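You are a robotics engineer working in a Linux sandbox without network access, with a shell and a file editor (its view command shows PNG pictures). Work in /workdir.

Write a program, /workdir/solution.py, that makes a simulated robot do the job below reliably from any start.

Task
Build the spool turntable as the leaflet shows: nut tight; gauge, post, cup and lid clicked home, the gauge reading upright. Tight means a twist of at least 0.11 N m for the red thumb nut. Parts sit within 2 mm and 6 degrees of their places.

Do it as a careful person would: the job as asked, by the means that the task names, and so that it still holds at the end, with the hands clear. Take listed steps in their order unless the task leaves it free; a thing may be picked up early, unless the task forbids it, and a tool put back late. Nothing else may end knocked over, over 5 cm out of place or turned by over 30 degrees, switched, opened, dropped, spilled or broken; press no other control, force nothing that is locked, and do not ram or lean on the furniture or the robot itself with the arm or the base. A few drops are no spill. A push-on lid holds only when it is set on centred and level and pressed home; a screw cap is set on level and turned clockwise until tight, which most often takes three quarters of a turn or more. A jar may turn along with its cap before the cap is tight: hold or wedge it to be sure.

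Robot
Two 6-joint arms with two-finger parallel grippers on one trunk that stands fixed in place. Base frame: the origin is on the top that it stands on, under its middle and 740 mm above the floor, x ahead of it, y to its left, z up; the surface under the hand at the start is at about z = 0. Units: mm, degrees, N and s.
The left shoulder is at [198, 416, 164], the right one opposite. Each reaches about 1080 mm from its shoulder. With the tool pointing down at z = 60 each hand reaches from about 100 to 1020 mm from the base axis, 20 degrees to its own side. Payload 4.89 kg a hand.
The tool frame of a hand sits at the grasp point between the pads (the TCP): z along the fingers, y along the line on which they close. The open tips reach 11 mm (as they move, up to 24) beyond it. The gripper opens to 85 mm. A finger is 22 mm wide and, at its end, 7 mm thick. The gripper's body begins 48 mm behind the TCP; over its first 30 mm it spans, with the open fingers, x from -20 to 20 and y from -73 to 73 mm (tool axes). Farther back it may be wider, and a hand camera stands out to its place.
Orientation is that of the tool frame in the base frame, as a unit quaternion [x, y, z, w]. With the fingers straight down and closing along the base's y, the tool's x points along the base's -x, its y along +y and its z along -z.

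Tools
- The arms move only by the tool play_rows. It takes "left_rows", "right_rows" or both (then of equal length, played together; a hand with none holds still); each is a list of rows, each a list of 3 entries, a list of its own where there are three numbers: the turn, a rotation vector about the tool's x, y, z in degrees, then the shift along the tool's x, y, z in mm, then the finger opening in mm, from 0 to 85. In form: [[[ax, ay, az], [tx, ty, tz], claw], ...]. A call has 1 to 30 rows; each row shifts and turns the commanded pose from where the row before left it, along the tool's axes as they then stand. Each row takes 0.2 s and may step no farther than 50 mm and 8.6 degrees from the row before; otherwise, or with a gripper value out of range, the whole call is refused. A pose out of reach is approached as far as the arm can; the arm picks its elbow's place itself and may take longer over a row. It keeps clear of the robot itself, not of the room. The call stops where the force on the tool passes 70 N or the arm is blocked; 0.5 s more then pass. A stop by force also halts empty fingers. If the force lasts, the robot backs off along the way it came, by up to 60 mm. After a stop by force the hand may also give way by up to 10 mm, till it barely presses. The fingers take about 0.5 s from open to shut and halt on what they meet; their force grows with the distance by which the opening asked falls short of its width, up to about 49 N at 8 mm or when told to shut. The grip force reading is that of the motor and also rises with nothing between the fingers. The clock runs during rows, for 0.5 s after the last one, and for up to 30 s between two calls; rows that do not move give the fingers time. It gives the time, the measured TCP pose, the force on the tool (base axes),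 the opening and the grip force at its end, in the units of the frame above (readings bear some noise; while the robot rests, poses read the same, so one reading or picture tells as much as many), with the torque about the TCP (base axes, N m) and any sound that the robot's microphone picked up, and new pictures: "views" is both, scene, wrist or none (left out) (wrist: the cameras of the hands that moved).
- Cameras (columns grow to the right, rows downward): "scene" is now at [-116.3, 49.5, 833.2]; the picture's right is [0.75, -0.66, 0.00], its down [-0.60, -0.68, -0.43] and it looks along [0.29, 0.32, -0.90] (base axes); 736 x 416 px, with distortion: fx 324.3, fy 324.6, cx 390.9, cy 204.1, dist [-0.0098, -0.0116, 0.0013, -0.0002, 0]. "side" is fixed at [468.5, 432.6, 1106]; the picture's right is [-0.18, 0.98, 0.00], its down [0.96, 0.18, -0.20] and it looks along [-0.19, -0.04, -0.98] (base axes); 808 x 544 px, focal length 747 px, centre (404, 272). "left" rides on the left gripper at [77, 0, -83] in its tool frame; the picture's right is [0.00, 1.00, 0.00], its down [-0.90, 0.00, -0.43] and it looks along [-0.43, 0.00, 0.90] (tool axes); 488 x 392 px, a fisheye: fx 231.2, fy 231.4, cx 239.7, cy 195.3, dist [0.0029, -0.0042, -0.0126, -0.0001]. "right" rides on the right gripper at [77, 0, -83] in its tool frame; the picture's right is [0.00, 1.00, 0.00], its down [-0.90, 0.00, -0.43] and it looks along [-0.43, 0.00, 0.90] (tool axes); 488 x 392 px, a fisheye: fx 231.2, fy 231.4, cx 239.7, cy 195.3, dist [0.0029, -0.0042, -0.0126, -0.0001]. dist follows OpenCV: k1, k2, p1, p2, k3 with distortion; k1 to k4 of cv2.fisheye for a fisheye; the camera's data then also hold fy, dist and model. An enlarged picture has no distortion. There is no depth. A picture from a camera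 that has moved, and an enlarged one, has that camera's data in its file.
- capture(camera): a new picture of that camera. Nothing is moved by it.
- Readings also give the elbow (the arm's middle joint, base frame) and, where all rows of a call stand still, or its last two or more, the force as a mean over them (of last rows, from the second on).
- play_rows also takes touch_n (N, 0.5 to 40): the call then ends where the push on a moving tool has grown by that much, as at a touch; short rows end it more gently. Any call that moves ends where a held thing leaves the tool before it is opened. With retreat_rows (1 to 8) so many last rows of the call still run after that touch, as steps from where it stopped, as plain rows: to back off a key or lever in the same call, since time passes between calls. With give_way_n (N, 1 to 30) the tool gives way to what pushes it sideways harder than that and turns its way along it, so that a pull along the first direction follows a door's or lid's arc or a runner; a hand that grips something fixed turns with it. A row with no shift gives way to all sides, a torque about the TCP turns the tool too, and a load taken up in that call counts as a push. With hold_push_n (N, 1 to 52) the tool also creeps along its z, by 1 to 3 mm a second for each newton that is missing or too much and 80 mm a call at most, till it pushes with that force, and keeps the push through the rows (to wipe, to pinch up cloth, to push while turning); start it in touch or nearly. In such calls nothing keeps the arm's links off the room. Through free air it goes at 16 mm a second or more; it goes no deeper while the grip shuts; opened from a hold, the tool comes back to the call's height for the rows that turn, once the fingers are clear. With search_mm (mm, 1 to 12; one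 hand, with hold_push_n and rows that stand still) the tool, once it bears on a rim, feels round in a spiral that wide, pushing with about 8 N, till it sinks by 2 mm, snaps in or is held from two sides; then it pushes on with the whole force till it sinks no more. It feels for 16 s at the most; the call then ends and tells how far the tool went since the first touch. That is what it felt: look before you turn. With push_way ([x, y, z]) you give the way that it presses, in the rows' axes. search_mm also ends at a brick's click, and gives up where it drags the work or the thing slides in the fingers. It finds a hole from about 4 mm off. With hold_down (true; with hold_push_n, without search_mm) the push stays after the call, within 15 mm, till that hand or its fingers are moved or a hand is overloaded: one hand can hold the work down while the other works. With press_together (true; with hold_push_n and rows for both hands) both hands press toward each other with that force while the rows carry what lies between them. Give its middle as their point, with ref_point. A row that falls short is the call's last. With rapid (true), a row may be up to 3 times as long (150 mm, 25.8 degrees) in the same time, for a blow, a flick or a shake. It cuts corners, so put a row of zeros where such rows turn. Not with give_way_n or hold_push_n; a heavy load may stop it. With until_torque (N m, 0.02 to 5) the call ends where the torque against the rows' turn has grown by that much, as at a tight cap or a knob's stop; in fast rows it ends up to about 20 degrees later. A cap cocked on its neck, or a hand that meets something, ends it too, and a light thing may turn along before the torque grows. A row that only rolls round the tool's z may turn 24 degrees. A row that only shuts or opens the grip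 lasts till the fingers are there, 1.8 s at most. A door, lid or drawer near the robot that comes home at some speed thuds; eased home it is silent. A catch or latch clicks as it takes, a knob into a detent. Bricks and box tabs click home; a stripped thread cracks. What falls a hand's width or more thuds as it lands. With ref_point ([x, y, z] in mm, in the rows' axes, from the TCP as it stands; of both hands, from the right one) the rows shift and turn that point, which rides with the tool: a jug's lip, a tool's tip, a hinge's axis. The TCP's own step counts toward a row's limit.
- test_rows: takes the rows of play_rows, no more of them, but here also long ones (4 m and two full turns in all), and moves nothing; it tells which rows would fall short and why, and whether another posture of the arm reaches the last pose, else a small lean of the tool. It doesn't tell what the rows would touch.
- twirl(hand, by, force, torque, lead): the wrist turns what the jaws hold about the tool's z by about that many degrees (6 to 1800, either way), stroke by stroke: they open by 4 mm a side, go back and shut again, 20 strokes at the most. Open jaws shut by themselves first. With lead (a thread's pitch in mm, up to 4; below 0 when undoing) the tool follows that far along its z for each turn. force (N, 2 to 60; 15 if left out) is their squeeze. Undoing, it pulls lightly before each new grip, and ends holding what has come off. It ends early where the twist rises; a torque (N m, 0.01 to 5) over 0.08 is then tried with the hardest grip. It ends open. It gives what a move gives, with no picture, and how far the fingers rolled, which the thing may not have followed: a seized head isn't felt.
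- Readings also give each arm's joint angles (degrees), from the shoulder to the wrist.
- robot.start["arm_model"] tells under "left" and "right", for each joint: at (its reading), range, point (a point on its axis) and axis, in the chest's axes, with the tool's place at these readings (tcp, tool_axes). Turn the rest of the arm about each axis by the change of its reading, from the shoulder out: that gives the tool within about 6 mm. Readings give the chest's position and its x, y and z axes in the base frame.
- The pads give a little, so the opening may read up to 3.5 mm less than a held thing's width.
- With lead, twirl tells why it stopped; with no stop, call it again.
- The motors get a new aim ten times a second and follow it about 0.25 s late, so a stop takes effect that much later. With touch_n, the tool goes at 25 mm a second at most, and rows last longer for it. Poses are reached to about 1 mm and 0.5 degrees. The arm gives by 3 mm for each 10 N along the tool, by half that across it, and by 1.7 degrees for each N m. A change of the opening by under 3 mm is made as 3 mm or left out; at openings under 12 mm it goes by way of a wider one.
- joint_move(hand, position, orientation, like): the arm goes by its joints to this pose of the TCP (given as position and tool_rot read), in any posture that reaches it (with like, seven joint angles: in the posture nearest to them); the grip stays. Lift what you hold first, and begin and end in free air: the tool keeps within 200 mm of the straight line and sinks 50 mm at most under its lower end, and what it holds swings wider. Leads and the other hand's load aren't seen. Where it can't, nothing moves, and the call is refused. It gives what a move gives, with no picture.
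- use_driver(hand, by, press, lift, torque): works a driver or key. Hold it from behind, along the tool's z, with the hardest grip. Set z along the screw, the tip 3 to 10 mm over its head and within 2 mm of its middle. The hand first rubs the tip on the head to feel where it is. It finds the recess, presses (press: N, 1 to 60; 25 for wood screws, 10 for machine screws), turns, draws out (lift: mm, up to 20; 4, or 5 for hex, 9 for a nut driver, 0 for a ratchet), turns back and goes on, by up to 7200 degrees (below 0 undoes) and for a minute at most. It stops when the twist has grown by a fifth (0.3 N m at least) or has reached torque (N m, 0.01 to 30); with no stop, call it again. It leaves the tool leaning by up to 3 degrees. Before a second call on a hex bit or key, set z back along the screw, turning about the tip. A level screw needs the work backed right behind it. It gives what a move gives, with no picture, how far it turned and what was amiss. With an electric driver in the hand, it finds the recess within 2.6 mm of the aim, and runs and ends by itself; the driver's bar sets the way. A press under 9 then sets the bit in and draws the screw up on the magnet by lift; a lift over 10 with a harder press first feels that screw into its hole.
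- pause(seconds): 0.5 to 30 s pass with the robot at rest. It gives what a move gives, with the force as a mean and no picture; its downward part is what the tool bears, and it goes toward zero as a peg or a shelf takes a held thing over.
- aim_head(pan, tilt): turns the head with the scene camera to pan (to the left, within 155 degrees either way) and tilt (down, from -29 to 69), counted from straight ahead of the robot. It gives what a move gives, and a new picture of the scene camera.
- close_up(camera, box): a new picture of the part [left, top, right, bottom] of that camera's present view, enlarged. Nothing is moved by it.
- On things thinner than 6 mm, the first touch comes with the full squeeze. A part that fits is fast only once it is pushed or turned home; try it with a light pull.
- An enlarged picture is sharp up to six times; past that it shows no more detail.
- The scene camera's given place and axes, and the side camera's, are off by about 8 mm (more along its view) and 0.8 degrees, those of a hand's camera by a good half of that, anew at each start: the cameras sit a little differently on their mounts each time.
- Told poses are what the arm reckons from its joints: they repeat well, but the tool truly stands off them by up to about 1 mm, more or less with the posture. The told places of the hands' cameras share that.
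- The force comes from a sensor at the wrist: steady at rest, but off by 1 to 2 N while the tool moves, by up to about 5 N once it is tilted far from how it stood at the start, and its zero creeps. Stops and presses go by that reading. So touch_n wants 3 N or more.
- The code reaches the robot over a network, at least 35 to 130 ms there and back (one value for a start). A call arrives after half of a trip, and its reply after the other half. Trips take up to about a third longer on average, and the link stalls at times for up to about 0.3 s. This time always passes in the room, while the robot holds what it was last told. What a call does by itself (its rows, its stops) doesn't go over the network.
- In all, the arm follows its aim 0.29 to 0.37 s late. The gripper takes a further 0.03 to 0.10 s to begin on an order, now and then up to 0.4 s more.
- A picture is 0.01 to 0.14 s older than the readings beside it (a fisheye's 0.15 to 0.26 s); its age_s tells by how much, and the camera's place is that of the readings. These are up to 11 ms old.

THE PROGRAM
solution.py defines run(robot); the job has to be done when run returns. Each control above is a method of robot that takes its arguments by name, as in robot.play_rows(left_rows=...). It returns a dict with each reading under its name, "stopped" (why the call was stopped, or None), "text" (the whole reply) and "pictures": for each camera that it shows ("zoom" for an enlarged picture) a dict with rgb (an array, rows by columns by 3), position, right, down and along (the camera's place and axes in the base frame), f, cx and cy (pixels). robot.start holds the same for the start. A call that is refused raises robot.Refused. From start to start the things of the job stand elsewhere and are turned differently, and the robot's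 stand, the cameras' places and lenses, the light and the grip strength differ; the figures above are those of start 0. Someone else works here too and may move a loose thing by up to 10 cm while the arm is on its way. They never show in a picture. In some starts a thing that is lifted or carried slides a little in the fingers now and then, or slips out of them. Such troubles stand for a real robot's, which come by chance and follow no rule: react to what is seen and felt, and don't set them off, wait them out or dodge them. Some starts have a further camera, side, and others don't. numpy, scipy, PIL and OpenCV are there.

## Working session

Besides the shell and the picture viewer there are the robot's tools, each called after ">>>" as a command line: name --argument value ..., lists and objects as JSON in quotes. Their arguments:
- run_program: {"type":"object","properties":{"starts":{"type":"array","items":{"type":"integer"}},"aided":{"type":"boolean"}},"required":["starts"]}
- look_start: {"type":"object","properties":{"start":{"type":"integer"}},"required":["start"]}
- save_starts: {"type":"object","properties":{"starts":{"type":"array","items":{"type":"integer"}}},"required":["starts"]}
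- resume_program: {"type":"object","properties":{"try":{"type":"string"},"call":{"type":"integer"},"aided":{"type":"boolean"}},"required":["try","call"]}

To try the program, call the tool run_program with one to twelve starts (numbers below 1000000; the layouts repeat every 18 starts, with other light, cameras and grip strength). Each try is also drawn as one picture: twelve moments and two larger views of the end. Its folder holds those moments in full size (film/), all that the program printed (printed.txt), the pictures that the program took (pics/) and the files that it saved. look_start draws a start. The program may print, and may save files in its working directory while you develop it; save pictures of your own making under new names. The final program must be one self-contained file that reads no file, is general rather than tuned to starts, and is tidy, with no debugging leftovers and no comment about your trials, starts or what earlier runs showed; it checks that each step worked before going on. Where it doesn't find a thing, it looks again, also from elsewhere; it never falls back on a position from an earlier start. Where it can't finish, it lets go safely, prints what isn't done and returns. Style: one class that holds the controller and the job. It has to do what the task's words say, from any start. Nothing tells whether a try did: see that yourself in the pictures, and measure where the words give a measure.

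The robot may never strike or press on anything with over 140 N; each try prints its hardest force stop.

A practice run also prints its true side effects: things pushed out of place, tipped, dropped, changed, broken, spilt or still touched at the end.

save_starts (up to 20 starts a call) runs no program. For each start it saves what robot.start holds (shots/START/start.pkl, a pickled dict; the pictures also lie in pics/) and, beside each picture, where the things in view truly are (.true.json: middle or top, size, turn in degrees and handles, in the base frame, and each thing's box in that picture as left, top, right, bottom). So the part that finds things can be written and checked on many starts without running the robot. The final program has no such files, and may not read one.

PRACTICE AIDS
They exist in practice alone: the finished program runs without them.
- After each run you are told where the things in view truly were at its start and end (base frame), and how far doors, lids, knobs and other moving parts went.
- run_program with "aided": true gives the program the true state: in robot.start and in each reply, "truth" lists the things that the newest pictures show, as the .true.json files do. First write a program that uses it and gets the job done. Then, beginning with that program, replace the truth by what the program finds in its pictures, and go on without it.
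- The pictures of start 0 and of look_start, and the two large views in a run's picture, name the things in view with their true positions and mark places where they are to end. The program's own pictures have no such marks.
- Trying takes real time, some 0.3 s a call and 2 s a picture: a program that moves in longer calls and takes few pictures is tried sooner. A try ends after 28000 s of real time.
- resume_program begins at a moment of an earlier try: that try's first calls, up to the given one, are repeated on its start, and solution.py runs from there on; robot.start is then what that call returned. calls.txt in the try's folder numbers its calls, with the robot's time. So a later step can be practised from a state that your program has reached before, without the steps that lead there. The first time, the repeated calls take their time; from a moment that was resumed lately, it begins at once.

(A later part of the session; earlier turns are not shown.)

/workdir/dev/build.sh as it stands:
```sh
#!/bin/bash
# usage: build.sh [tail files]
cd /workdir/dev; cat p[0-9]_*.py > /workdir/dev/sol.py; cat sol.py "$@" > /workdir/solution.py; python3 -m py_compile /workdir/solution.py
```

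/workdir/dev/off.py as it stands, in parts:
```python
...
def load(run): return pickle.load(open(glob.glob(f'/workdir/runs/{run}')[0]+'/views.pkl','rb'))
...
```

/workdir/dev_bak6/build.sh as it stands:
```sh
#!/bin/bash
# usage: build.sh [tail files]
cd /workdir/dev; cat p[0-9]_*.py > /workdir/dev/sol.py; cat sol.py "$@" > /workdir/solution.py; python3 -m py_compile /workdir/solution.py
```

View /workdir/runs/043_start140/film.png

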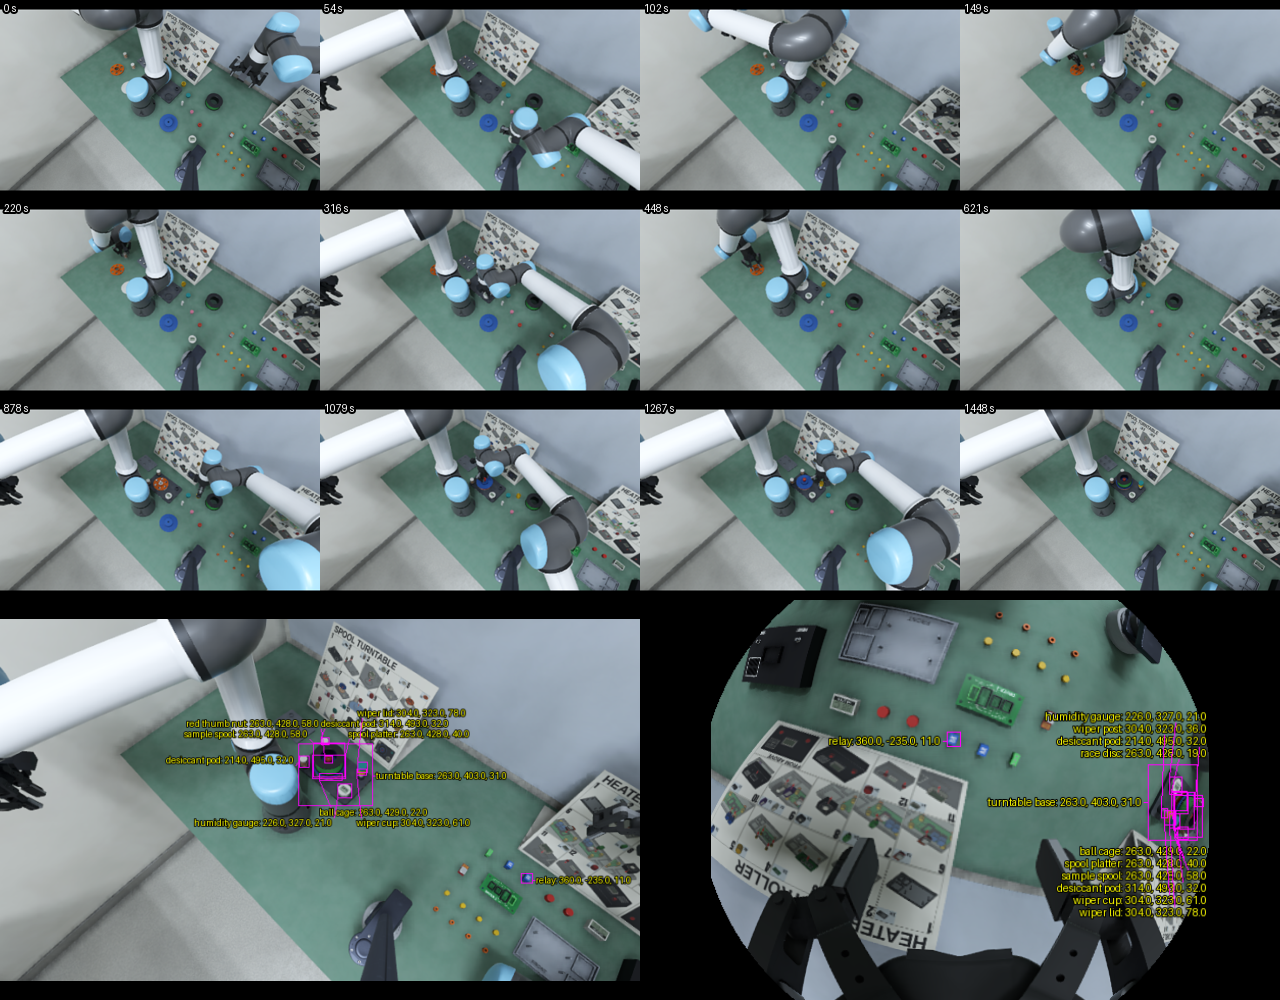

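```bash
cd /workdir/dev && cat /workdir/runs/043_start140/pics/727_right.json | head -c 700; echo; cat > chk.py <<'E'
# usage: chk.py BATCH : montage of the cage before the platter (/tmp/a.png) and of the last look at the base (/tmp/b.png)
import sys,glob,json,os,cv2,numpy as np
def blob(im):
    f=im.astype('f4')+4; b,g,r=cv2.split(f); m=((r>1.7*g)&(g>1.25*b)&(r>70)).astype('u1')
    n,l,st,c=cv2.connectedComponentsWithStats(cv2.morphologyEx(m,cv2.MORPH_CLOSE,np.ones((3,3))))
    k=1+st[1:,4].argmax() if n>1 else 0; return c[k],st[k]
A=[];B=[]
for run in sorted(glob.glob(f'/workdir/runs/{sys.argv[1]}_*')):
    P=sorted(glob.glob(run+'/pics/*.png'),key=lambda p:int(os.path.basename(p).split('_')[0]))
    last=max(k for k,p in enumerate(P) if p.endswith('_left.png'))
    p=next(p for p in P[last:] if p.endswith('_right.png')); im=cv2.imread(p); c,st=blob(im); h=int(max(st[2:4])*0.62)
    t=cv2.resize(cv2.getRectSubPix(im,(2*h,2*h),(float(st[0]+st[2]/2),float(st[1]+st[3]/2))),(300,300),interpolation=cv2.INTER_CUBIC)
    cv2.putText(t,run[-3:],(4,18),0,0.6,(0,255,255),2); A.append(t)
    p=[p for p in P if p.endswith('_right.png')][-1]; im=cv2.imread(p)
    t=cv2.resize(im[50:300,115:365],(400,400),interpolation=cv2.INTER_CUBIC); cv2.putText(t,run[-3:],(4,18),0,0.6,(0,255,255),2); B.append(t)
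for T,f in((A,'a'),(B,'b')):
    T+=[0*T[0]]*(-len(T)%4); cv2.imwrite(f'/tmp/{f}.png',np.vstack([np.hstack(T[k:k+4]) for k in range(0,len(T),4)]))
E
python3 chk.py 043
```

```text
{"position": [248.1, 345.2, 238.8], "right": [-0.9706, 0.2407, 0.0002], "down": [0.2255, 0.9093, 0.3497], "along": [0.0841, 0.3394, -0.9369], "f": 231.2, "cx": 239.7, "cy": 195.3, "fy": 231.4, "dist": [0.0029, -0.0042, -0.0126, -0.0001], "model": "fisheye", "age_s": 0.201}
```

View /tmp/a.png

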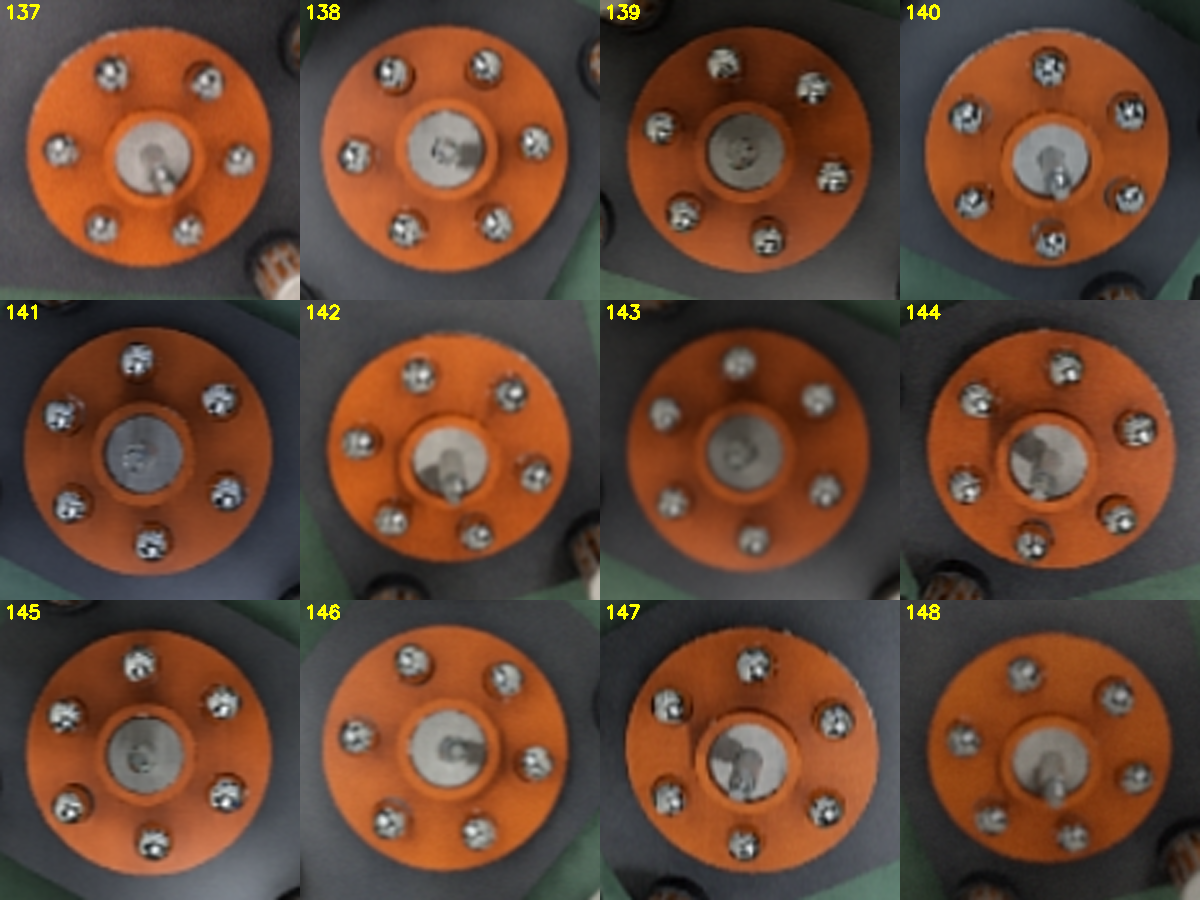

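View /tmp/b.png

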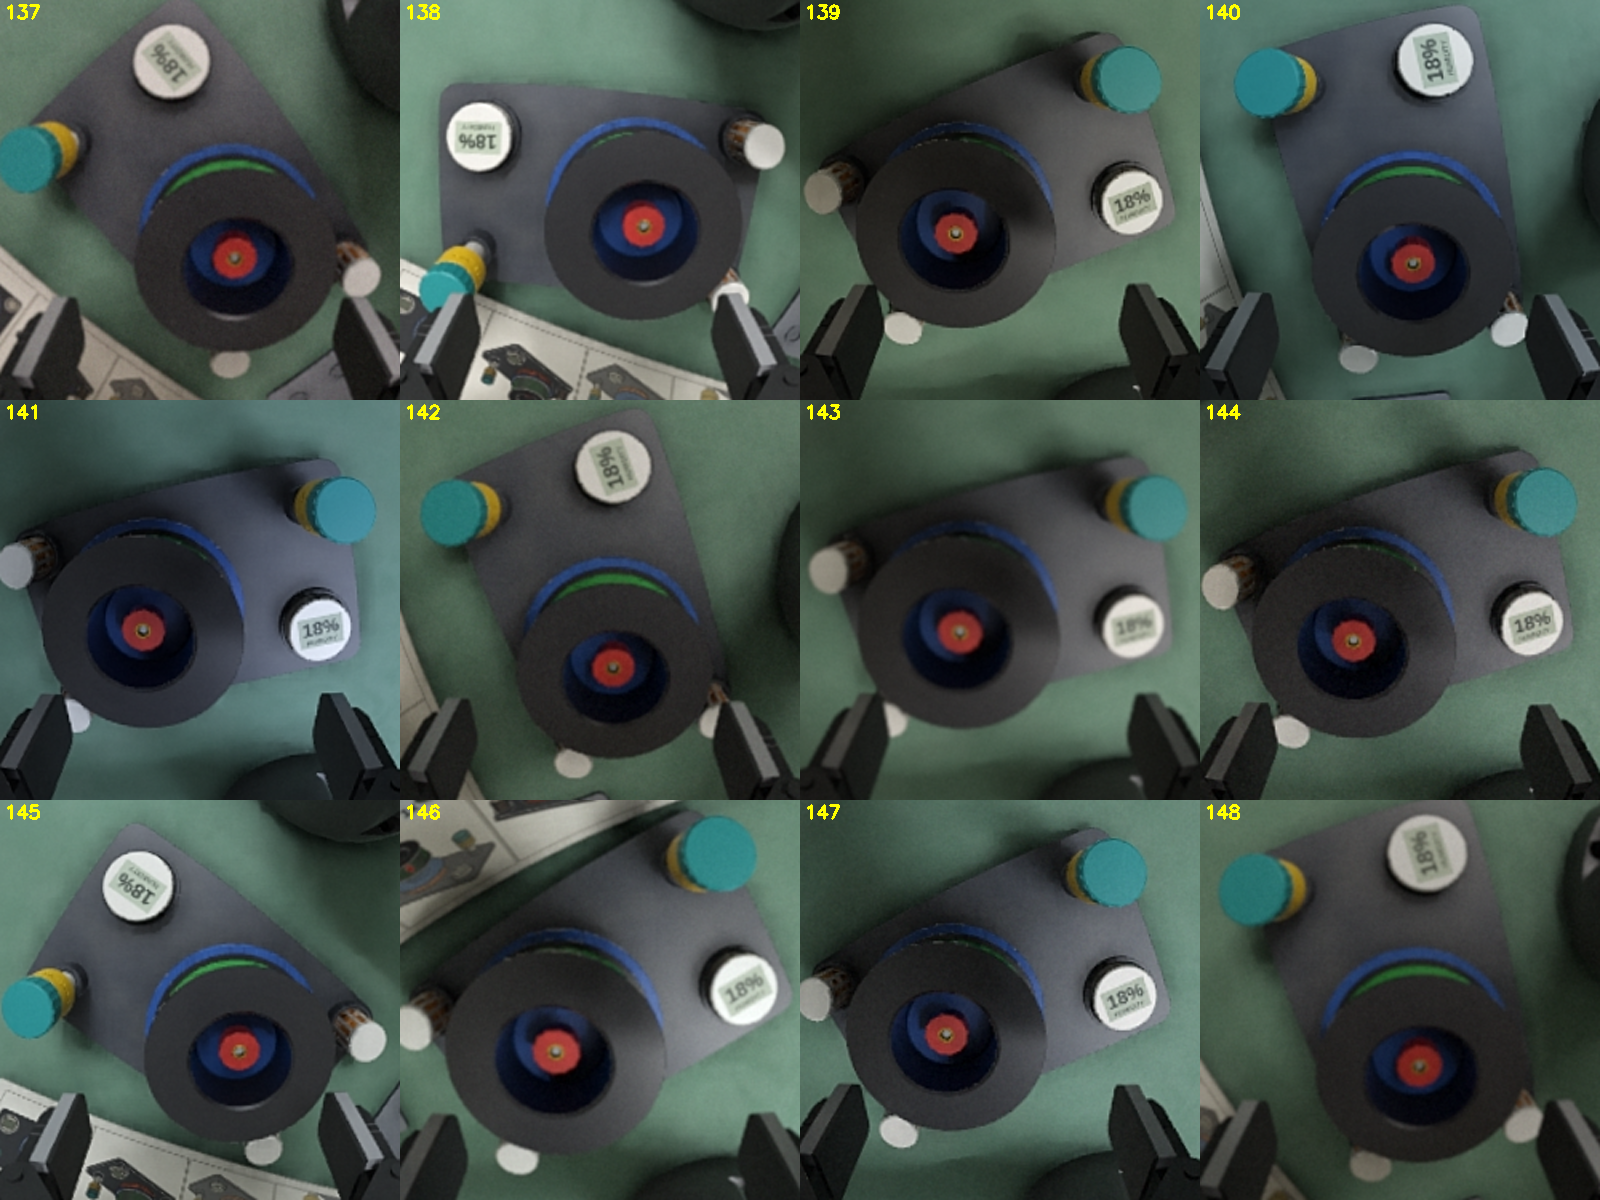

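>>> run_program --starts '[149,150,151,152,153,154]'

```text
start 149: the program ran to its end; ended at 1254 s after 639 calls; force stops 0; side effects: none; picture: runs/044_start149/film.png
truly, at the start (base frame, mm): turntable base middle [306.0, 430.0, 31.0], turned -98.0 degrees; race disc middle [188.0, 629.0, 7.0], turned -107.0 degrees; ball cage middle [281.0, 787.0, 7.0], turned -83.0 degrees; spool platter middle [289.0, 229.0, 10.0], turned -98.0 degrees; sample spool middle [490.0, 94.0, 22.0], turned -71.0 degrees; steel ball middle [410.0, 698.0, 13.0], turned -99.0 degrees; steel ball middle [402.0, 653.0, 13.0], turned -99.0 degrees; steel ball middle [395.0, 607.0, 13.0], turned -99.0 degrees; steel ball middle [455.0, 691.0, 13.0], turned -99.0 degrees; steel ball middle [448.0, 645.0, 13.0], turned -99.0 degrees; steel ball middle [441.0, 600.0, 13.0], turned -99.0 degrees; felt plug middle [470.0, 208.0, 9.0], turned -112.0 degrees; desiccant pod middle [333.0, 692.0, 20.0], turned -68.0 degrees; desiccant pod middle [526.0, 749.0, 20.0], turned -126.0 degrees; red thumb nut middle [128.0, 221.0, 7.0], turned -100.0 degrees; wiper post middle [478.0, 303.0, 24.0], turned -52.0 degrees
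truly, at the end (base frame, mm): turntable base middle [299.0, 415.0, 31.0], turned -98.0 degrees; race disc middle [303.0, 440.0, 19.0], turned -160.0 degrees; ball cage middle [303.0, 440.0, 22.0], turned -98.0 degrees; spool platter middle [303.0, 440.0, 40.0], turned 179.0 degrees; sample spool middle [302.0, 440.0, 58.0], turned -109.0 degrees; steel ball middle [273.0, 463.0, 23.0], turned 172.0 degrees; steel ball middle [337.0, 454.0, 23.0], turned -127.0 degrees; steel ball middle [298.0, 404.0, 23.0], turned -69.0 degrees; steel ball middle [269.0, 426.0, 23.0], turned -128.0 degrees; steel ball middle [308.0, 476.0, 23.0], turned 126.0 degrees; steel ball middle [332.0, 417.0, 23.0], turned -9.0 degrees; felt plug middle [330.0, 330.0, 72.0], turned -89.0 degrees; desiccant pod middle [263.0, 512.0, 32.0], turned -61.0 degrees; desiccant pod middle [362.0, 499.0, 32.0], turned -134.0 degrees; red thumb nut middle [303.0, 440.0, 58.0], turned 167.0 degrees; wiper post middle [330.0, 330.0, 36.0], turned -31.0 degrees

start 150: the program ran to its end; ended at 1352 s after 660 calls; force stops 0; side effects: none; picture: runs/044_start150/film.png
truly, at the start (base frame, mm): turntable base middle [312.0, 441.0, 31.0], turned -80.0 degrees; race disc middle [294.0, 643.0, 7.0], turned -90.0 degrees; ball cage middle [203.0, 775.0, 7.0], turned -89.0 degrees; spool platter middle [229.0, 238.0, 10.0], turned -103.0 degrees; sample spool middle [499.0, 82.0, 22.0], turned -100.0 degrees; steel ball middle [394.0, 714.0, 13.0], turned -89.0 degrees; steel ball middle [394.0, 668.0, 13.0], turned -89.0 degrees; steel ball middle [395.0, 622.0, 13.0], turned -89.0 degrees; steel ball middle [440.0, 714.0, 13.0], turned -89.0 degrees; steel ball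 middle [440.0, 668.0, 13.0], turned -89.0 degrees; steel ball middle [441.0, 622.0, 13.0], turned -89.0 degrees; felt plug middle [447.0, 232.0, 9.0], turned -60.0 degrees; desiccant pod middle [333.0, 808.0, 20.0], turned -94.0 degrees; desiccant pod middle [457.0, 825.0, 20.0], turned -95.0 degrees; red thumb nut middle [329.0, 258.0, 7.0], turned -93.0 degrees; wiper post middle [370.0, 263.0, 24.0], turned -76.0 degrees
truly, at the end (base frame, mm): turntable base middle [326.0, 410.0, 31.0], turned -80.0 degrees; race disc middle [322.0, 434.0, 19.0], turned -124.0 degrees; ball cage middle [322.0, 434.0, 22.0], turned -141.0 degrees; spool platter middle [322.0, 434.0, 40.0], turned 175.0 degrees; sample spool middle [322.0, 435.0, 58.0], turned -135.0 degrees; steel ball middle [287.0, 447.0, 23.0], turned -164.0 degrees; steel ball middle [351.0, 457.0, 23.0], turned -102.0 degrees; steel ball middle [328.0, 397.0, 23.0], turned -44.0 degrees; steel ball middle [293.0, 411.0, 23.0], turned -102.0 degrees; steel ball middle [316.0, 471.0, 23.0], turned 152.0 degrees; steel ball middle [356.0, 421.0, 23.0], turned 16.0 degrees; felt plug middle [381.0, 338.0, 72.0], turned -50.0 degrees; desiccant pod middle [261.0, 490.0, 32.0], turned -142.0 degrees; desiccant pod middle [360.0, 507.0, 32.0], turned -114.0 degrees; red thumb nut middle [321.0, 434.0, 58.0], turned -153.0 degrees; wiper post middle [380.0, 338.0, 36.0], turned -80.0 degrees

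start 151: the program ran to its end; ended at 1248 s after 610 calls; force stops 0; side effects: none; picture: runs/044_start151/film.png
truly, at the start (base frame, mm): turntable base middle [283.0, 423.0, 31.0], turned -92.0 degrees; race disc middle [81.0, 553.0, 7.0], turned -96.0 degrees; ball cage middle [131.0, 770.0, 7.0], turned -64.0 degrees; spool platter middle [98.0, 248.0, 10.0], turned -115.0 degrees; sample spool middle [433.0, 120.0, 22.0], turned -123.0 degrees; steel ball middle [312.0, 699.0, 13.0], turned -85.0 degrees; steel ball middle [316.0, 653.0, 13.0], turned -85.0 degrees; steel ball middle [320.0, 607.0, 13.0], turned -85.0 degrees; steel ball middle [358.0, 703.0, 13.0], turned -85.0 degrees; steel ball middle [362.0, 657.0, 13.0], turned -85.0 degrees; steel ball middle [366.0, 611.0, 13.0], turned -85.0 degrees; felt plug middle [391.0, 313.0, 9.0], turned -92.0 degrees; desiccant pod middle [243.0, 779.0, 20.0], turned -76.0 degrees; desiccant pod middle [426.0, 739.0, 20.0], turned -74.0 degrees; red thumb nut middle [108.0, 125.0, 7.0], turned -59.0 degrees; wiper post middle [257.0, 223.0, 24.0], turned -86.0 degrees
truly, at the end (base frame, mm): turntable base middle [282.0, 422.0, 31.0], turned -92.0 degrees; race disc middle [283.0, 447.0, 19.0], turned -129.0 degrees; ball cage middle [283.0, 448.0, 22.0], turned -152.0 degrees; spool platter middle [283.0, 448.0, 40.0], turned 153.0 degrees; sample spool middle [284.0, 448.0, 58.0], turned -171.0 degrees; steel ball middle [252.0, 467.0, 23.0], turned 174.0 degrees; steel ball middle [315.0, 465.0, 23.0], turned -113.0 degrees; steel ball middle [282.0, 412.0, 23.0], turned 144.0 degrees; steel ball middle [252.0, 432.0, 23.0], turned -131.0 degrees; steel ball middle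 [285.0, 485.0, 23.0], turned -69.0 degrees; steel ball middle [314.0, 429.0, 23.0], turned -174.0 degrees; felt plug middle [322.0, 341.0, 72.0], turned -64.0 degrees; desiccant pod middle [336.0, 511.0, 32.0], turned -124.0 degrees; desiccant pod middle [236.0, 515.0, 32.0], turned -106.0 degrees; red thumb nut middle [283.0, 447.0, 58.0], turned -176.0 degrees; wiper post middle [321.0, 341.0, 36.0], turned -89.0 degrees

start 152: the program ran to its end; ended at 1305 s after 664 calls; force stops 0; side effects: none; picture: runs/044_start152/film.png
truly, at the start (base frame, mm): turntable base middle [309.0, 429.0, 31.0], turned -110.0 degrees; race disc middle [255.0, 624.0, 7.0], turned -92.0 degrees; ball cage middle [194.0, 764.0, 7.0], turned -97.0 degrees; spool platter middle [285.0, 223.0, 10.0], turned -92.0 degrees; sample spool middle [467.0, 117.0, 22.0], turned -82.0 degrees; steel ball middle [380.0, 720.0, 13.0], turned -94.0 degrees; steel ball middle [376.0, 674.0, 13.0], turned -94.0 degrees; steel ball middle [373.0, 628.0, 13.0], turned -94.0 degrees; steel ball middle [426.0, 717.0, 13.0], turned -94.0 degrees; steel ball middle [422.0, 671.0, 13.0], turned -94.0 degrees; steel ball middle [419.0, 625.0, 13.0], turned -94.0 degrees; felt plug middle [532.0, 230.0, 9.0], turned -63.0 degrees; desiccant pod middle [309.0, 804.0, 20.0], turned -65.0 degrees; desiccant pod middle [397.0, 816.0, 20.0], turned -101.0 degrees; red thumb nut middle [165.0, 238.0, 7.0], turned -63.0 degrees; wiper post middle [456.0, 323.0, 24.0], turned -111.0 degrees
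truly, at the end (base frame, mm): turntable base middle [309.0, 413.0, 31.0], turned -110.0 degrees; race disc middle [317.0, 436.0, 19.0], turned 142.0 degrees; ball cage middle [317.0, 436.0, 22.0], turned -170.0 degrees; spool platter middle [318.0, 436.0, 40.0], turned -172.0 degrees; sample spool middle [318.0, 436.0, 58.0], turned -132.0 degrees; steel ball middle [293.0, 465.0, 23.0], turned 162.0 degrees; steel ball middle [351.0, 442.0, 23.0], turned -125.0 degrees; steel ball middle [304.0, 402.0, 23.0], turned -95.0 degrees; steel ball middle [281.0, 430.0, 23.0], turned -138.0 degrees; steel ball middle [329.0, 470.0, 23.0], turned -77.0 degrees; steel ball middle [340.0, 409.0, 23.0], turned -5.0 degrees; felt plug middle [321.0, 323.0, 72.0], turned -98.0 degrees; desiccant pod middle [294.0, 516.0, 32.0], turned -85.0 degrees; desiccant pod middle [387.0, 481.0, 32.0], turned -121.0 degrees; red thumb nut middle [318.0, 436.0, 58.0], turned -153.0 degrees; wiper post middle [321.0, 323.0, 36.0], turned -87.0 degrees

start 153: the program ran to its end; ended at 1409 s after 684 calls; force stops 0; side effects: none; picture: runs/044_start153/film.png
truly, at the start (base frame, mm): turntable base middle [272.0, 415.0, 31.0], turned -94.0 degrees; race disc middle [114.0, 621.0, 7.0], turned -96.0 degrees; ball cage middle [105.0, 785.0, 7.0], turned -56.0 degrees; spool platter middle [66.0, 285.0, 10.0], turned -83.0 degrees; sample spool middle [424.0, 142.0, 22.0], turned -90.0 degrees; steel ball middle [302.0, 696.0, 13.0], turned -100.0 degrees; steel ball middle [294.0, 650.0, 13.0], turned -100.0 degrees; steel ball middle [286.0, 605.0, 13.0], turned -100.0 degrees; steel ball middle [347.0, 688.0, 13.0], turned -100.0 degrees; steel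 ball middle [339.0, 643.0, 13.0], turned -100.0 degrees; steel ball middle [332.0, 597.0, 13.0], turned -100.0 degrees; felt plug middle [250.0, 166.0, 9.0], turned -58.0 degrees; desiccant pod middle [302.0, 801.0, 20.0], turned -53.0 degrees; desiccant pod middle [233.0, 825.0, 20.0], turned -101.0 degrees; red thumb nut middle [140.0, 164.0, 7.0], turned -87.0 degrees; wiper post middle [275.0, 240.0, 24.0], turned -68.0 degrees
truly, at the end (base frame, mm): turntable base middle [270.0, 414.0, 31.0], turned -94.0 degrees; race disc middle [272.0, 439.0, 19.0], turned -161.0 degrees; ball cage middle [272.0, 439.0, 22.0], turned -154.0 degrees; spool platter middle [272.0, 439.0, 40.0], turned -87.0 degrees; sample spool middle [273.0, 438.0, 58.0], turned -124.0 degrees; steel ball middle [243.0, 460.0, 23.0], turned 171.0 degrees; steel ball middle [306.0, 455.0, 23.0], turned -141.0 degrees; steel ball middle [270.0, 403.0, 23.0], turned 129.0 degrees; steel ball middle [239.0, 423.0, 23.0], turned -159.0 degrees; steel ball middle [276.0, 476.0, 23.0], turned -94.0 degrees; steel ball middle [303.0, 419.0, 23.0], turned 176.0 degrees; felt plug middle [308.0, 332.0, 72.0], turned -67.0 degrees; desiccant pod middle [226.0, 508.0, 32.0], turned -116.0 degrees; desiccant pod middle [326.0, 502.0, 32.0], turned -150.0 degrees; red thumb nut middle [272.0, 439.0, 58.0], turned -161.0 degrees; wiper post middle [307.0, 332.0, 36.0], turned -128.0 degrees

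start 154: the program ran to its end; ended at 1239 s after 627 calls; force stops 0; side effects: none; picture: runs/044_start154/film.png
truly, at the start (base frame, mm): turntable base middle [303.0, 426.0, 31.0], turned -97.0 degrees; race disc middle [211.0, 620.0, 7.0], turned -92.0 degrees; ball cage middle [213.0, 780.0, 7.0], turned -98.0 degrees; spool platter middle [266.0, 234.0, 10.0], turned -94.0 degrees; sample spool middle [471.0, 110.0, 22.0], turned -102.0 degrees; steel ball middle [400.0, 702.0, 13.0], turned -100.0 degrees; steel ball middle [391.0, 656.0, 13.0], turned -100.0 degrees; steel ball middle [383.0, 611.0, 13.0], turned -100.0 degrees; steel ball middle [445.0, 694.0, 13.0], turned -100.0 degrees; steel ball middle [437.0, 648.0, 13.0], turned -100.0 degrees; steel ball middle [428.0, 603.0, 13.0], turned -100.0 degrees; felt plug middle [367.0, 271.0, 9.0], turned -95.0 degrees; desiccant pod middle [409.0, 821.0, 20.0], turned -107.0 degrees; desiccant pod middle [506.0, 718.0, 20.0], turned -122.0 degrees; red thumb nut middle [152.0, 129.0, 7.0], turned -82.0 degrees; wiper post middle [414.0, 341.0, 24.0], turned -118.0 degrees
truly, at the end (base frame, mm): turntable base middle [298.0, 412.0, 31.0], turned -97.0 degrees; race disc middle [301.0, 436.0, 19.0], turned -144.0 degrees; ball cage middle [301.0, 436.0, 22.0], turned -157.0 degrees; spool platter middle [301.0, 436.0, 40.0], turned -176.0 degrees; sample spool middle [302.0, 436.0, 58.0], turned -124.0 degrees; steel ball middle [272.0, 457.0, 23.0], turned 170.0 degrees; steel ball middle [335.0, 450.0, 23.0], turned -126.0 degrees; steel ball middle [297.0, 400.0, 23.0], turned -70.0 degrees; steel ball middle [268.0, 421.0, 23.0], turned -130.0 degrees; steel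 ball middle [305.0, 472.0, 23.0], turned 125.0 degrees; steel ball middle [330.0, 414.0, 23.0], turned -10.0 degrees; felt plug middle [330.0, 328.0, 72.0], turned -123.0 degrees; desiccant pod middle [358.0, 496.0, 32.0], turned -129.0 degrees; desiccant pod middle [259.0, 508.0, 32.0], turned -128.0 degrees; red thumb nut middle [301.0, 437.0, 58.0], turned -162.0 degrees; wiper post middle [330.0, 327.0, 36.0], turned -110.0 degrees
```

```bash
cd /workdir/dev && python3 chk.py 044 && cat /workdir/runs/04[34]_*/printed.txt | wc -c && cmp /workdir/solution.py /workdir/runs/044_start154/solution.py && cmp /workdir/solution.py /workdir/runs/043_start137/solution.py && echo same && cat > rc.py <<'E'
# prints each try's pictures as a string: C capture, z zoom (upper/lower), '|' where the hand changes, H at a two-sided look
import glob,json,os,numpy as np
for run in sorted(glob.glob('/workdir/runs/04[34]_*')):
    P=sorted(glob.glob(run+'/pics/*.json'),key=lambda p:int(os.path.basename(p).split('_')[0]))
    J=[(os.path.basename(p)[:-5],json.load(open(p))) for p in P]
    s='';H=[];prev=None
    for n,j in J:
        z='zoom' in n
        if z and prev and 'zoom' in prev[0] and len(s)>22:
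            a,b=np.array(j['right']),np.array(prev[1]['right']); pa,pb=np.array(j['position']),np.array(prev[1]['position'])
            if a@b<0.8 and min(pa[2],pb[2])>150 and s[-2]!='z' : H.append((n.split('_')[0],pa.round().tolist()))
        s+='z' if z else 'C'; prev=(n,j)
    print(run[-3:],s.count('C'),s.count('z'),s.replace('zzzzzz','6').replace('zzzz','4').replace('zzz','3').replace('zz','2'))
E
python3 rc.py
```

```text
0
same
137 56 123 CCCCCCC6CCC6C4C3C4zC3CzC4C2CzC4C3C4zC4C2CzC2CzC2CzC2CzC2CzC2CzCzCCCC4C4C4zC2C4zC2C4zC2CzC4C3C4zC2C4zC3CzCC
138 60 125 CCCCCCC6CCC6CCCC4C3C4zC3CzC4C2CzC4C3C4zC3C2CzC2CzC2CzC2CzC2CzC2CzCzCCCC4C3C4zC2C4zC2C4zC4C4zC2CC2C4zC2C4zC3CzCCz
139 59 133 CCCCCCC6CCC6C4C3C4zC3CzC3CC4CC6C2CzC4C3C4zC4zC2CzC2CzC2CzC2CzC2CzC2CzCzCCCC4C3C4zC2C4zC2C4zC2C4zC3C4zC2C4zC3CzCCz
140 58 135 CCCCCCC6CCC6C4C3C4zC4CzC4C2CzC4C3C4zC4zC2CzC2CzC2CzC2CzC2CzC2CzCzCC4C2C2CCC4C4C4zC2C4zC2C4zC4C4zC3C4zC2C4zC3CzCC
141 61 132 CCCCCCC6CCC6C4C3C4zC3CzC4C2CzC4C3C4CC2CC4zC3C2CzC2CzCzCC3CzC2CzC2CzC2CzCzCCCC4C3C4zC2C4zC2C4zC4C4zC3C4zC2C4zC3CzCCz
142 65 121 CCCCCCC6CCC6CCCCCCCCCCCCCC4C3C4zC3CzC4C2CzC4C3C4zC3C2CzC2CzC2CzC2CzC2CzC2CzCzC4C3C4zC2C4zC2C4zC2C4zC3C4zC2C4zC3CzCC
143 60 131 CCCCCCC6CCC6CzCC4CCC4C3C4zC3CzC4C3CzC4C3C4zC3C2CzC2CzC2CzC2CzC2CzC2CzCzCCCC4C4C4zC2C4zC2C4zC4C4zC3C4zC2C4zC3CzCCz
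144 61 134 CCCCCCC6CCC3C6C4C3C4zC3CzC4C2CzC4C3C2CC4CC4zC3C2CzC2CzC2CzC2CzC2CzC2CzCzCCCC4C4C4zC2C4zC2C4zC4CzC4C3C4zC2C4zC3CzCCz
145 66 142 CCCCCCC6CCC6C4C3C4zC3CzC4C2CzC4C3C4zC4zC2CzC2CzC2CzC2CzC2CzC2CzCzCCCC4C3C4zC2C4zC2C4zC2C4zC2CC2CC2CC4zC3C4zC2C4zCC2CC4zC3CzCCz
146 57 122 CCCCCCC6CCC6CCC4C3C4zC3CzC4C2CzC4C3C4zC3C2CzC2CzC2CzC2CzC2CzC2CzCzCCCC4C3C4zC2C4zC2C4zC2C4zC3C4zC2C4zC3CzCCz
147 55 123 CCCCCCC6CCC6C4C3C4zC3CzC4C2CzC4C3C4zC4C2CzC2CzC2CzC2CzC2CzC2CzCzCCCC4C3C4zC2C4zC2C4zC2C4zC3C4zC2C4zC3CzCCz
148 56 123 CCCCCCC6CCC6CCCC4C3C4zC3CzC4C2CzC4C3C4zC4C2CzC2CzC2CzC2CzC2CzC2CzCzC4C4C4zC2C4zC2C4zC2CzC4C3C4zC2C4zC3CzCC
149 55 124 CCCCCCC6CCC6C4C3C4zC4CzC4C2CzC4C3C4zC3C2CzC2CzC2CzC2CzC2CzC2CzCzCCCC4C3C4zC2C4zC2C4zC3C4zC3C4zC2C4zC3CzCCz
150 59 130 CCCCCCC6CCC6C4C3C4zC3CzC4C2CzC4C3C4zC4zC2CzC2CzC2CzC2CzC2CzC2CzCzCCCC4C3C4zC2C4zC2C2CC4CC4zC2C4zC3C4zC2C4zC3CzCCz
151 52 124 CCCCCCC6CCC6C4C3C4zC3CzC4C2CzC4C3C4zC4zC2CzC2CzC2CzC2CzC2CzC2CzCzC4C3C4zC2C4zC2C4zC2C4zC3C4zC2C4zC3CzCCz
152 59 131 CCCCCCC6CCC6C4C3C4zC4CzC4C4CzC4C3C4zC3C2CzC2CzC2CzC2CzC2CzC2CzCzCCCC4C3C4zC2C4zC2C4zC4C2CC2CC4zC3C4zC2C4zC3CzCCz
153 58 137 CCCCCCC6CCC6C4C3C4zC4CzC4C2CzC4C3C4zC4zC2CzC2CzCzCC3CzC2CzC2CzC2CzCzC4C3C4zC2C4zCC2CC6C2C4zC4C4zC3C4zC2C4zC3CzCCz
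154 55 123 CCCCCCC6CCC6C4C4C4zC3CzC4C2CzC4C3C4zC3C2CzC2CzC2CzC2CzC2CzC2CzCzCCCC4C3C4zC2C4zC2C4zC2C4zC3C4zC2C4zC3CzCCz
```

View /tmp/b.png

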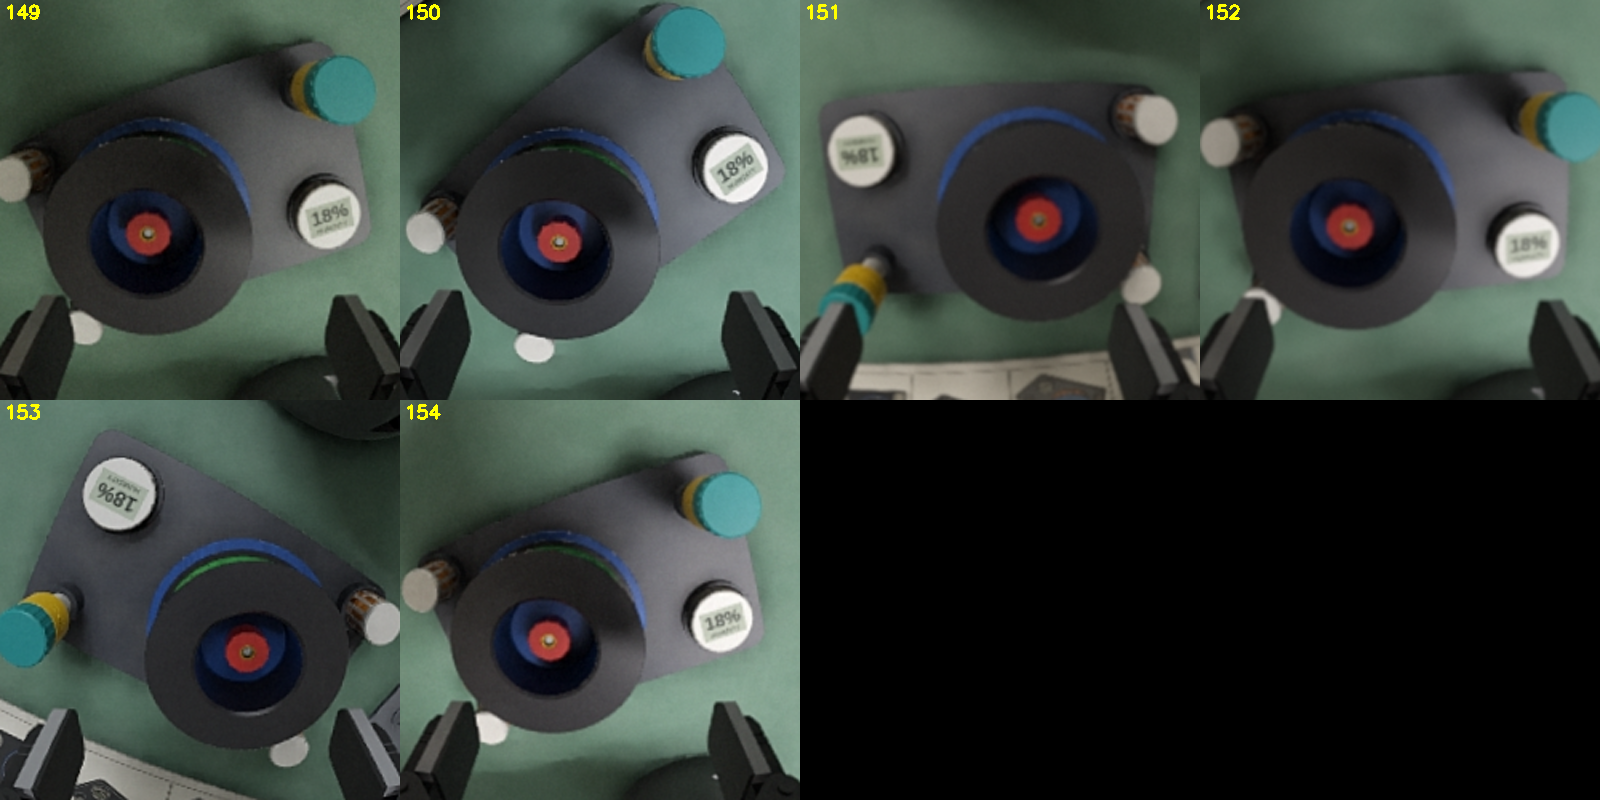

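```bash
cd /workdir/dev && cat > rc2.py <<'E'
import glob,json,os,re,cv2,numpy as np
rows=[]
for run in sorted(glob.glob('/workdir/runs/04[34]_*')):
    P=sorted(glob.glob(run+'/pics/*.png'),key=lambda p:int(os.path.basename(p).split('_')[0]))
    s=''.join('z' if 'zoom' in p else 'C' for p in P); skip=-1
    for m in re.finditer(r'(?<=z)CC(?=z)',s):
        k=m.start()
        if k<30 or k>len(s)-5 or k<skip: continue
        skip=k+9
        T=[cv2.resize(cv2.imread(P[i]),(150,150),interpolation=cv2.INTER_AREA) for i in (k-3,k-2,k-1,k+1,k+2)]
        im=np.hstack(T); cv2.putText(im,run[-3:]+' #'+os.path.basename(P[k])[:3],(3,14),0,0.5,(0,255,255),2); rows.append(np.pad(im,((0,6),(0,14),(0,0))))
print(len(rows)); rows+=[0*rows[0]]*(len(rows)%2)
cv2.imwrite('/tmp/a.png',np.vstack([np.hstack(rows[k:k+2]) for k in range(0,len(rows),2)]))
E
python3 rc2.py
```

```text
12
```

View /tmp/a.png

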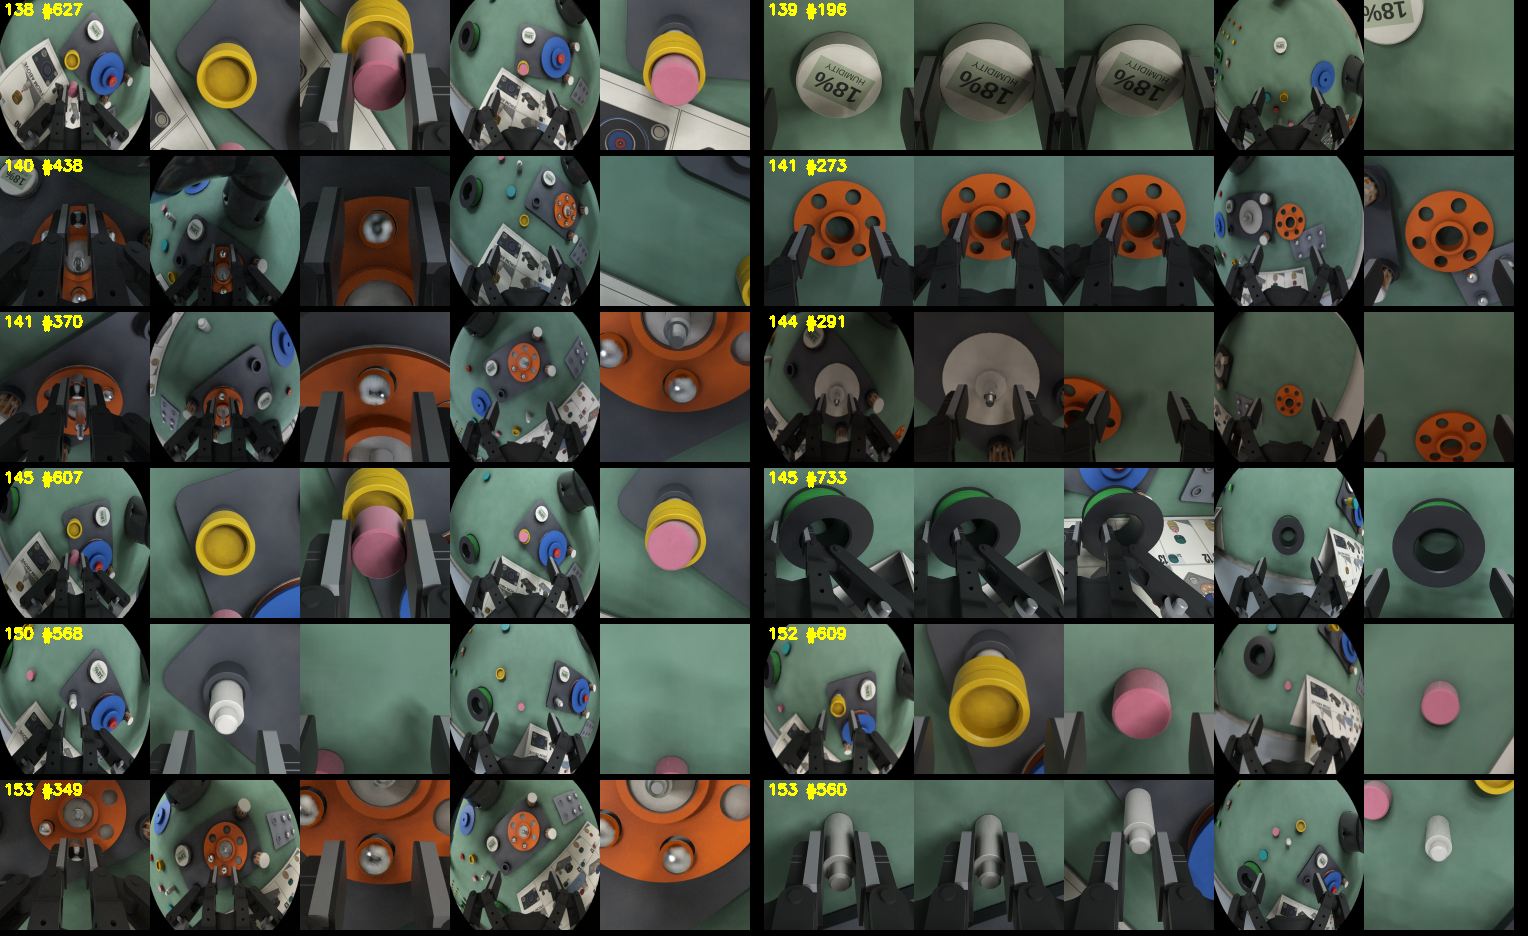

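```bash
cd /workdir/runs && for c in "043_start138 627" "043_start145 607" "044_start152 609"; do set -- $c; echo "== $1"; python3 - $1 $2 <<'E'
import sys,glob,os,json
run,n=sys.argv[1],int(sys.argv[2])
P=sorted(glob.glob(run+'/pics/*.json'),key=lambda p:int(os.path.basename(p).split('_')[0]))
print([(os.path.basename(p)[:-5],json.load(open(p))['position']) for p in P if n-24<int(os.path.basename(p).split('_')[0])<=n][-3:])
L=open(run+'/calls.txt').read().split('\n')
k=[i for i,p in enumerate(P) if int(os.path.basename(p).split('_')[0])==n][0]
shots=[i for i,l in enumerate(L) if 'capture' in l or 'close_up' in l]
print(len(shots),len(P)); i=shots[k-(len(P)-len(shots))]; print(' | '.join(l.replace('play_rows','p').replace('test_rows','t') for l in L[i-22:i+1]))
E
done; cat /workdir/runs/04[0-2]*/log.txt | grep -E "TROUBLE.*felt" | grep -v INJECTED | cut -c1-120; cat /workdir/runs/04[0-2]*/log.txt | grep -E "sight felt" | awk '{print $5}' | sort -n | tr '\n' ' '
```

```text
== 043_start138
[('613_zoom', [329.3, 317.5, 196.6]), ('616_zoom', [312.2, 281.0, 196.4]), ('627_right', [226.2, 384.7, 237.9])]
181 185
551 1147.4 s p | 552 1148.5 s p | 553 1148.6 s close_up | 554 1148.7 s close_up | 555 1153.4 s t | 556 1160.1 s p | 557 1161.6 s p | 558 1161.7 s close_up | 559 1161.8 s capture | 560 1162.1 s close_up | 561 1162.2 s t | 562 1164.9 s p | 563 1165.0 s close_up | 564 1166.8 s p | 565 1168.3 s p | 566 1169.9 s p | 567 1171.2 s p | 568 1172.7 s p | 569 1172.8 s t | 570 1174.7 s p | 571 1174.9 s t | 572 1179.4 s p | 573 1179.5 s capture
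== 043_start145
[('593_zoom', [278.5, 293.5, 192.9]), ('596_zoom', [259.1, 258.2, 193.2]), ('607_right', [217.6, 386.4, 237.4])]
204 208
533 1106.8 s p | 534 1108.9 s p | 535 1110.0 s p | 536 1110.1 s close_up | 537 1110.2 s close_up | 538 1113.0 s t | 539 1118.8 s p | 540 1118.8 s close_up | 541 1119.0 s capture | 542 1119.2 s close_up | 543 1119.4 s t | 544 1122.1 s p | 545 1122.2 s close_up | 546 1124.0 s p | 547 1125.5 s p | 548 1127.0 s p | 549 1128.3 s p | 550 1129.8 s p | 551 1129.8 s t | 552 1131.8 s p | 553 1131.9 s t | 554 1136.4 s p | 555 1136.5 s capture
== 044_start152
[('597_zoom', [275.5, 260.8, 193.9]), ('600_zoom', [493.7, 162.1, 142.1]), ('609_right', [363.8, 385.8, 239.8])]
186 190
533 1087.1 s close_up | 534 1089.4 s p | 535 1089.5 s close_up | 536 1092.2 s p | 537 1094.5 s p | 538 1096.8 s p | 539 1099.1 s p | 540 1101.0 s p | 541 1102.7 s p | 542 1102.8 s capture | 543 1103.0 s close_up | 544 1103.6 s t | 545 1109.7 s p | 546 1109.7 s close_up | 547 1111.3 s p | 548 1113.1 s p | 549 1114.6 s p | 550 1114.7 s t | 551 1117.6 s p | 552 1117.7 s t | 553 1124.4 s p | 554 1125.3 s p | 555 1125.4 s capture
   NOTE #590 1197s TROUBLE the felt slipped out of the fingers
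   NOTE #990 2063s TROUBLE the felt is not between the fingers
felt felt felt felt felt felt felt felt felt felt felt felt felt felt felt felt felt felt felt felt felt felt felt felt felt felt felt felt felt felt felt felt felt felt felt felt felt felt felt felt felt felt felt felt felt felt 
```

```bash
cd /workdir && cp solution.py dev/final_044.py && cd dev && ./build.sh t_rec.py t_run.py && f=$(grep -l "TROUBLE the felt slipped out" /workdir/runs/04[0-2]*/log.txt) && echo $f && grep -B9 -A3 "TROUBLE the felt slipped out" $f | cut -c1-220
```

```text
/workdir/runs/040_start133/log.txt
#584 test {'right_rows': '7 rows, claw 19.5'} every row is in reach
#585 1191.1 play_rows {'right_rows': '10 rows, claw 19.5'} -> [323.7, 339.0, 114.2] F[0.1, 0.0, -0.5] T[0.0, 0.04, 0.02] w19.6 g2.4 q[61.3, 47.3, 0.0, 56.9, 104.1, 90.0, 3.2] stop=None right joints allow a turn about the
#586 close_up
   NOTE #586 1191s in hand 0.95 0.94 [ 0.03 -0.    0.05] -0.18 19.6
#587 1192.9 play_rows {'right_rows': '5 rows, claw 19.5', 'touch_n': 6} -> [323.7, 338.8, 108.1] F[-0.3, -0.5, 0.0] T[0.08, -0.03, 0.02] w19.6 g3.2 q[61.3, 47.5, 0.0, 57.4, 104.9, 90.0, 3.2] stop=None right joints allow 
#588 1194.3 play_rows {'right_rows': '4 rows, claw 19.5'} -> [323.5, 340.5, 108.0] F[-0.1, -0.6, -0.1] T[0.1, -0.01, 0.03] w19.6 g3.4 q[61.3, 47.7, 0.0, 57.0, 104.7, 90.0, 3.3] stop=None right joints allow a turn about t
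#589 1196.0 play_rows {'right_rows': '6 rows, claw 19.5', 'touch_n': 5} -> [323.1, 340.2, 100.9] F[-0.7, -0.3, -0.5] T[0.04, -0.09, 0.03] w19.6 g3.1 q[61.3, 48.0, 0.0, 57.6, 105.6, 90.0, 3.3] stop=stopped in row 5 (right
   NOTE #589 1196s lowered stopped in row 5 (right hand): the force on the tool changed by as much as was asked; the commanded pose now lies on the row's line, as far along as the tool got 3.5 [-0.7 -0.3 -0.5]
#590 1197.2 play_rows {'right_rows': '8 rows, claw 19.5', 'hold_push_n': 12, 'push_way': [0.0, -0.0, 0.9999999999999999]} -> [323.0, 340.6, 95.5] F[-0.1, -0.2, 0.0] T[0.03, -0.01, 0.0] w19.6 g2.9 q[61.3, 48.3, 0.0, 57.8,
   NOTE #590 1197s TROUBLE the felt slipped out of the fingers
   NOTE     at mount_next:1950 > insert:1764 > press:1615 > play:747 RuntimeError
#591 1198.7 play_rows {'right_rows': '3 rows, claw 26.6'} -> [323.0, 340.6, 95.6] F[-0.1, -0.3, 0.0] T[0.04, -0.01, 0.01] w26.4 g0.2 q[61.3, 48.3, 0.0, 57.8, 106.0, 90.0, 3.3] stop=None right joints allow a turn about th
#592 test {'right_rows': '1 rows, claw 26.6'} every row is in reach
```

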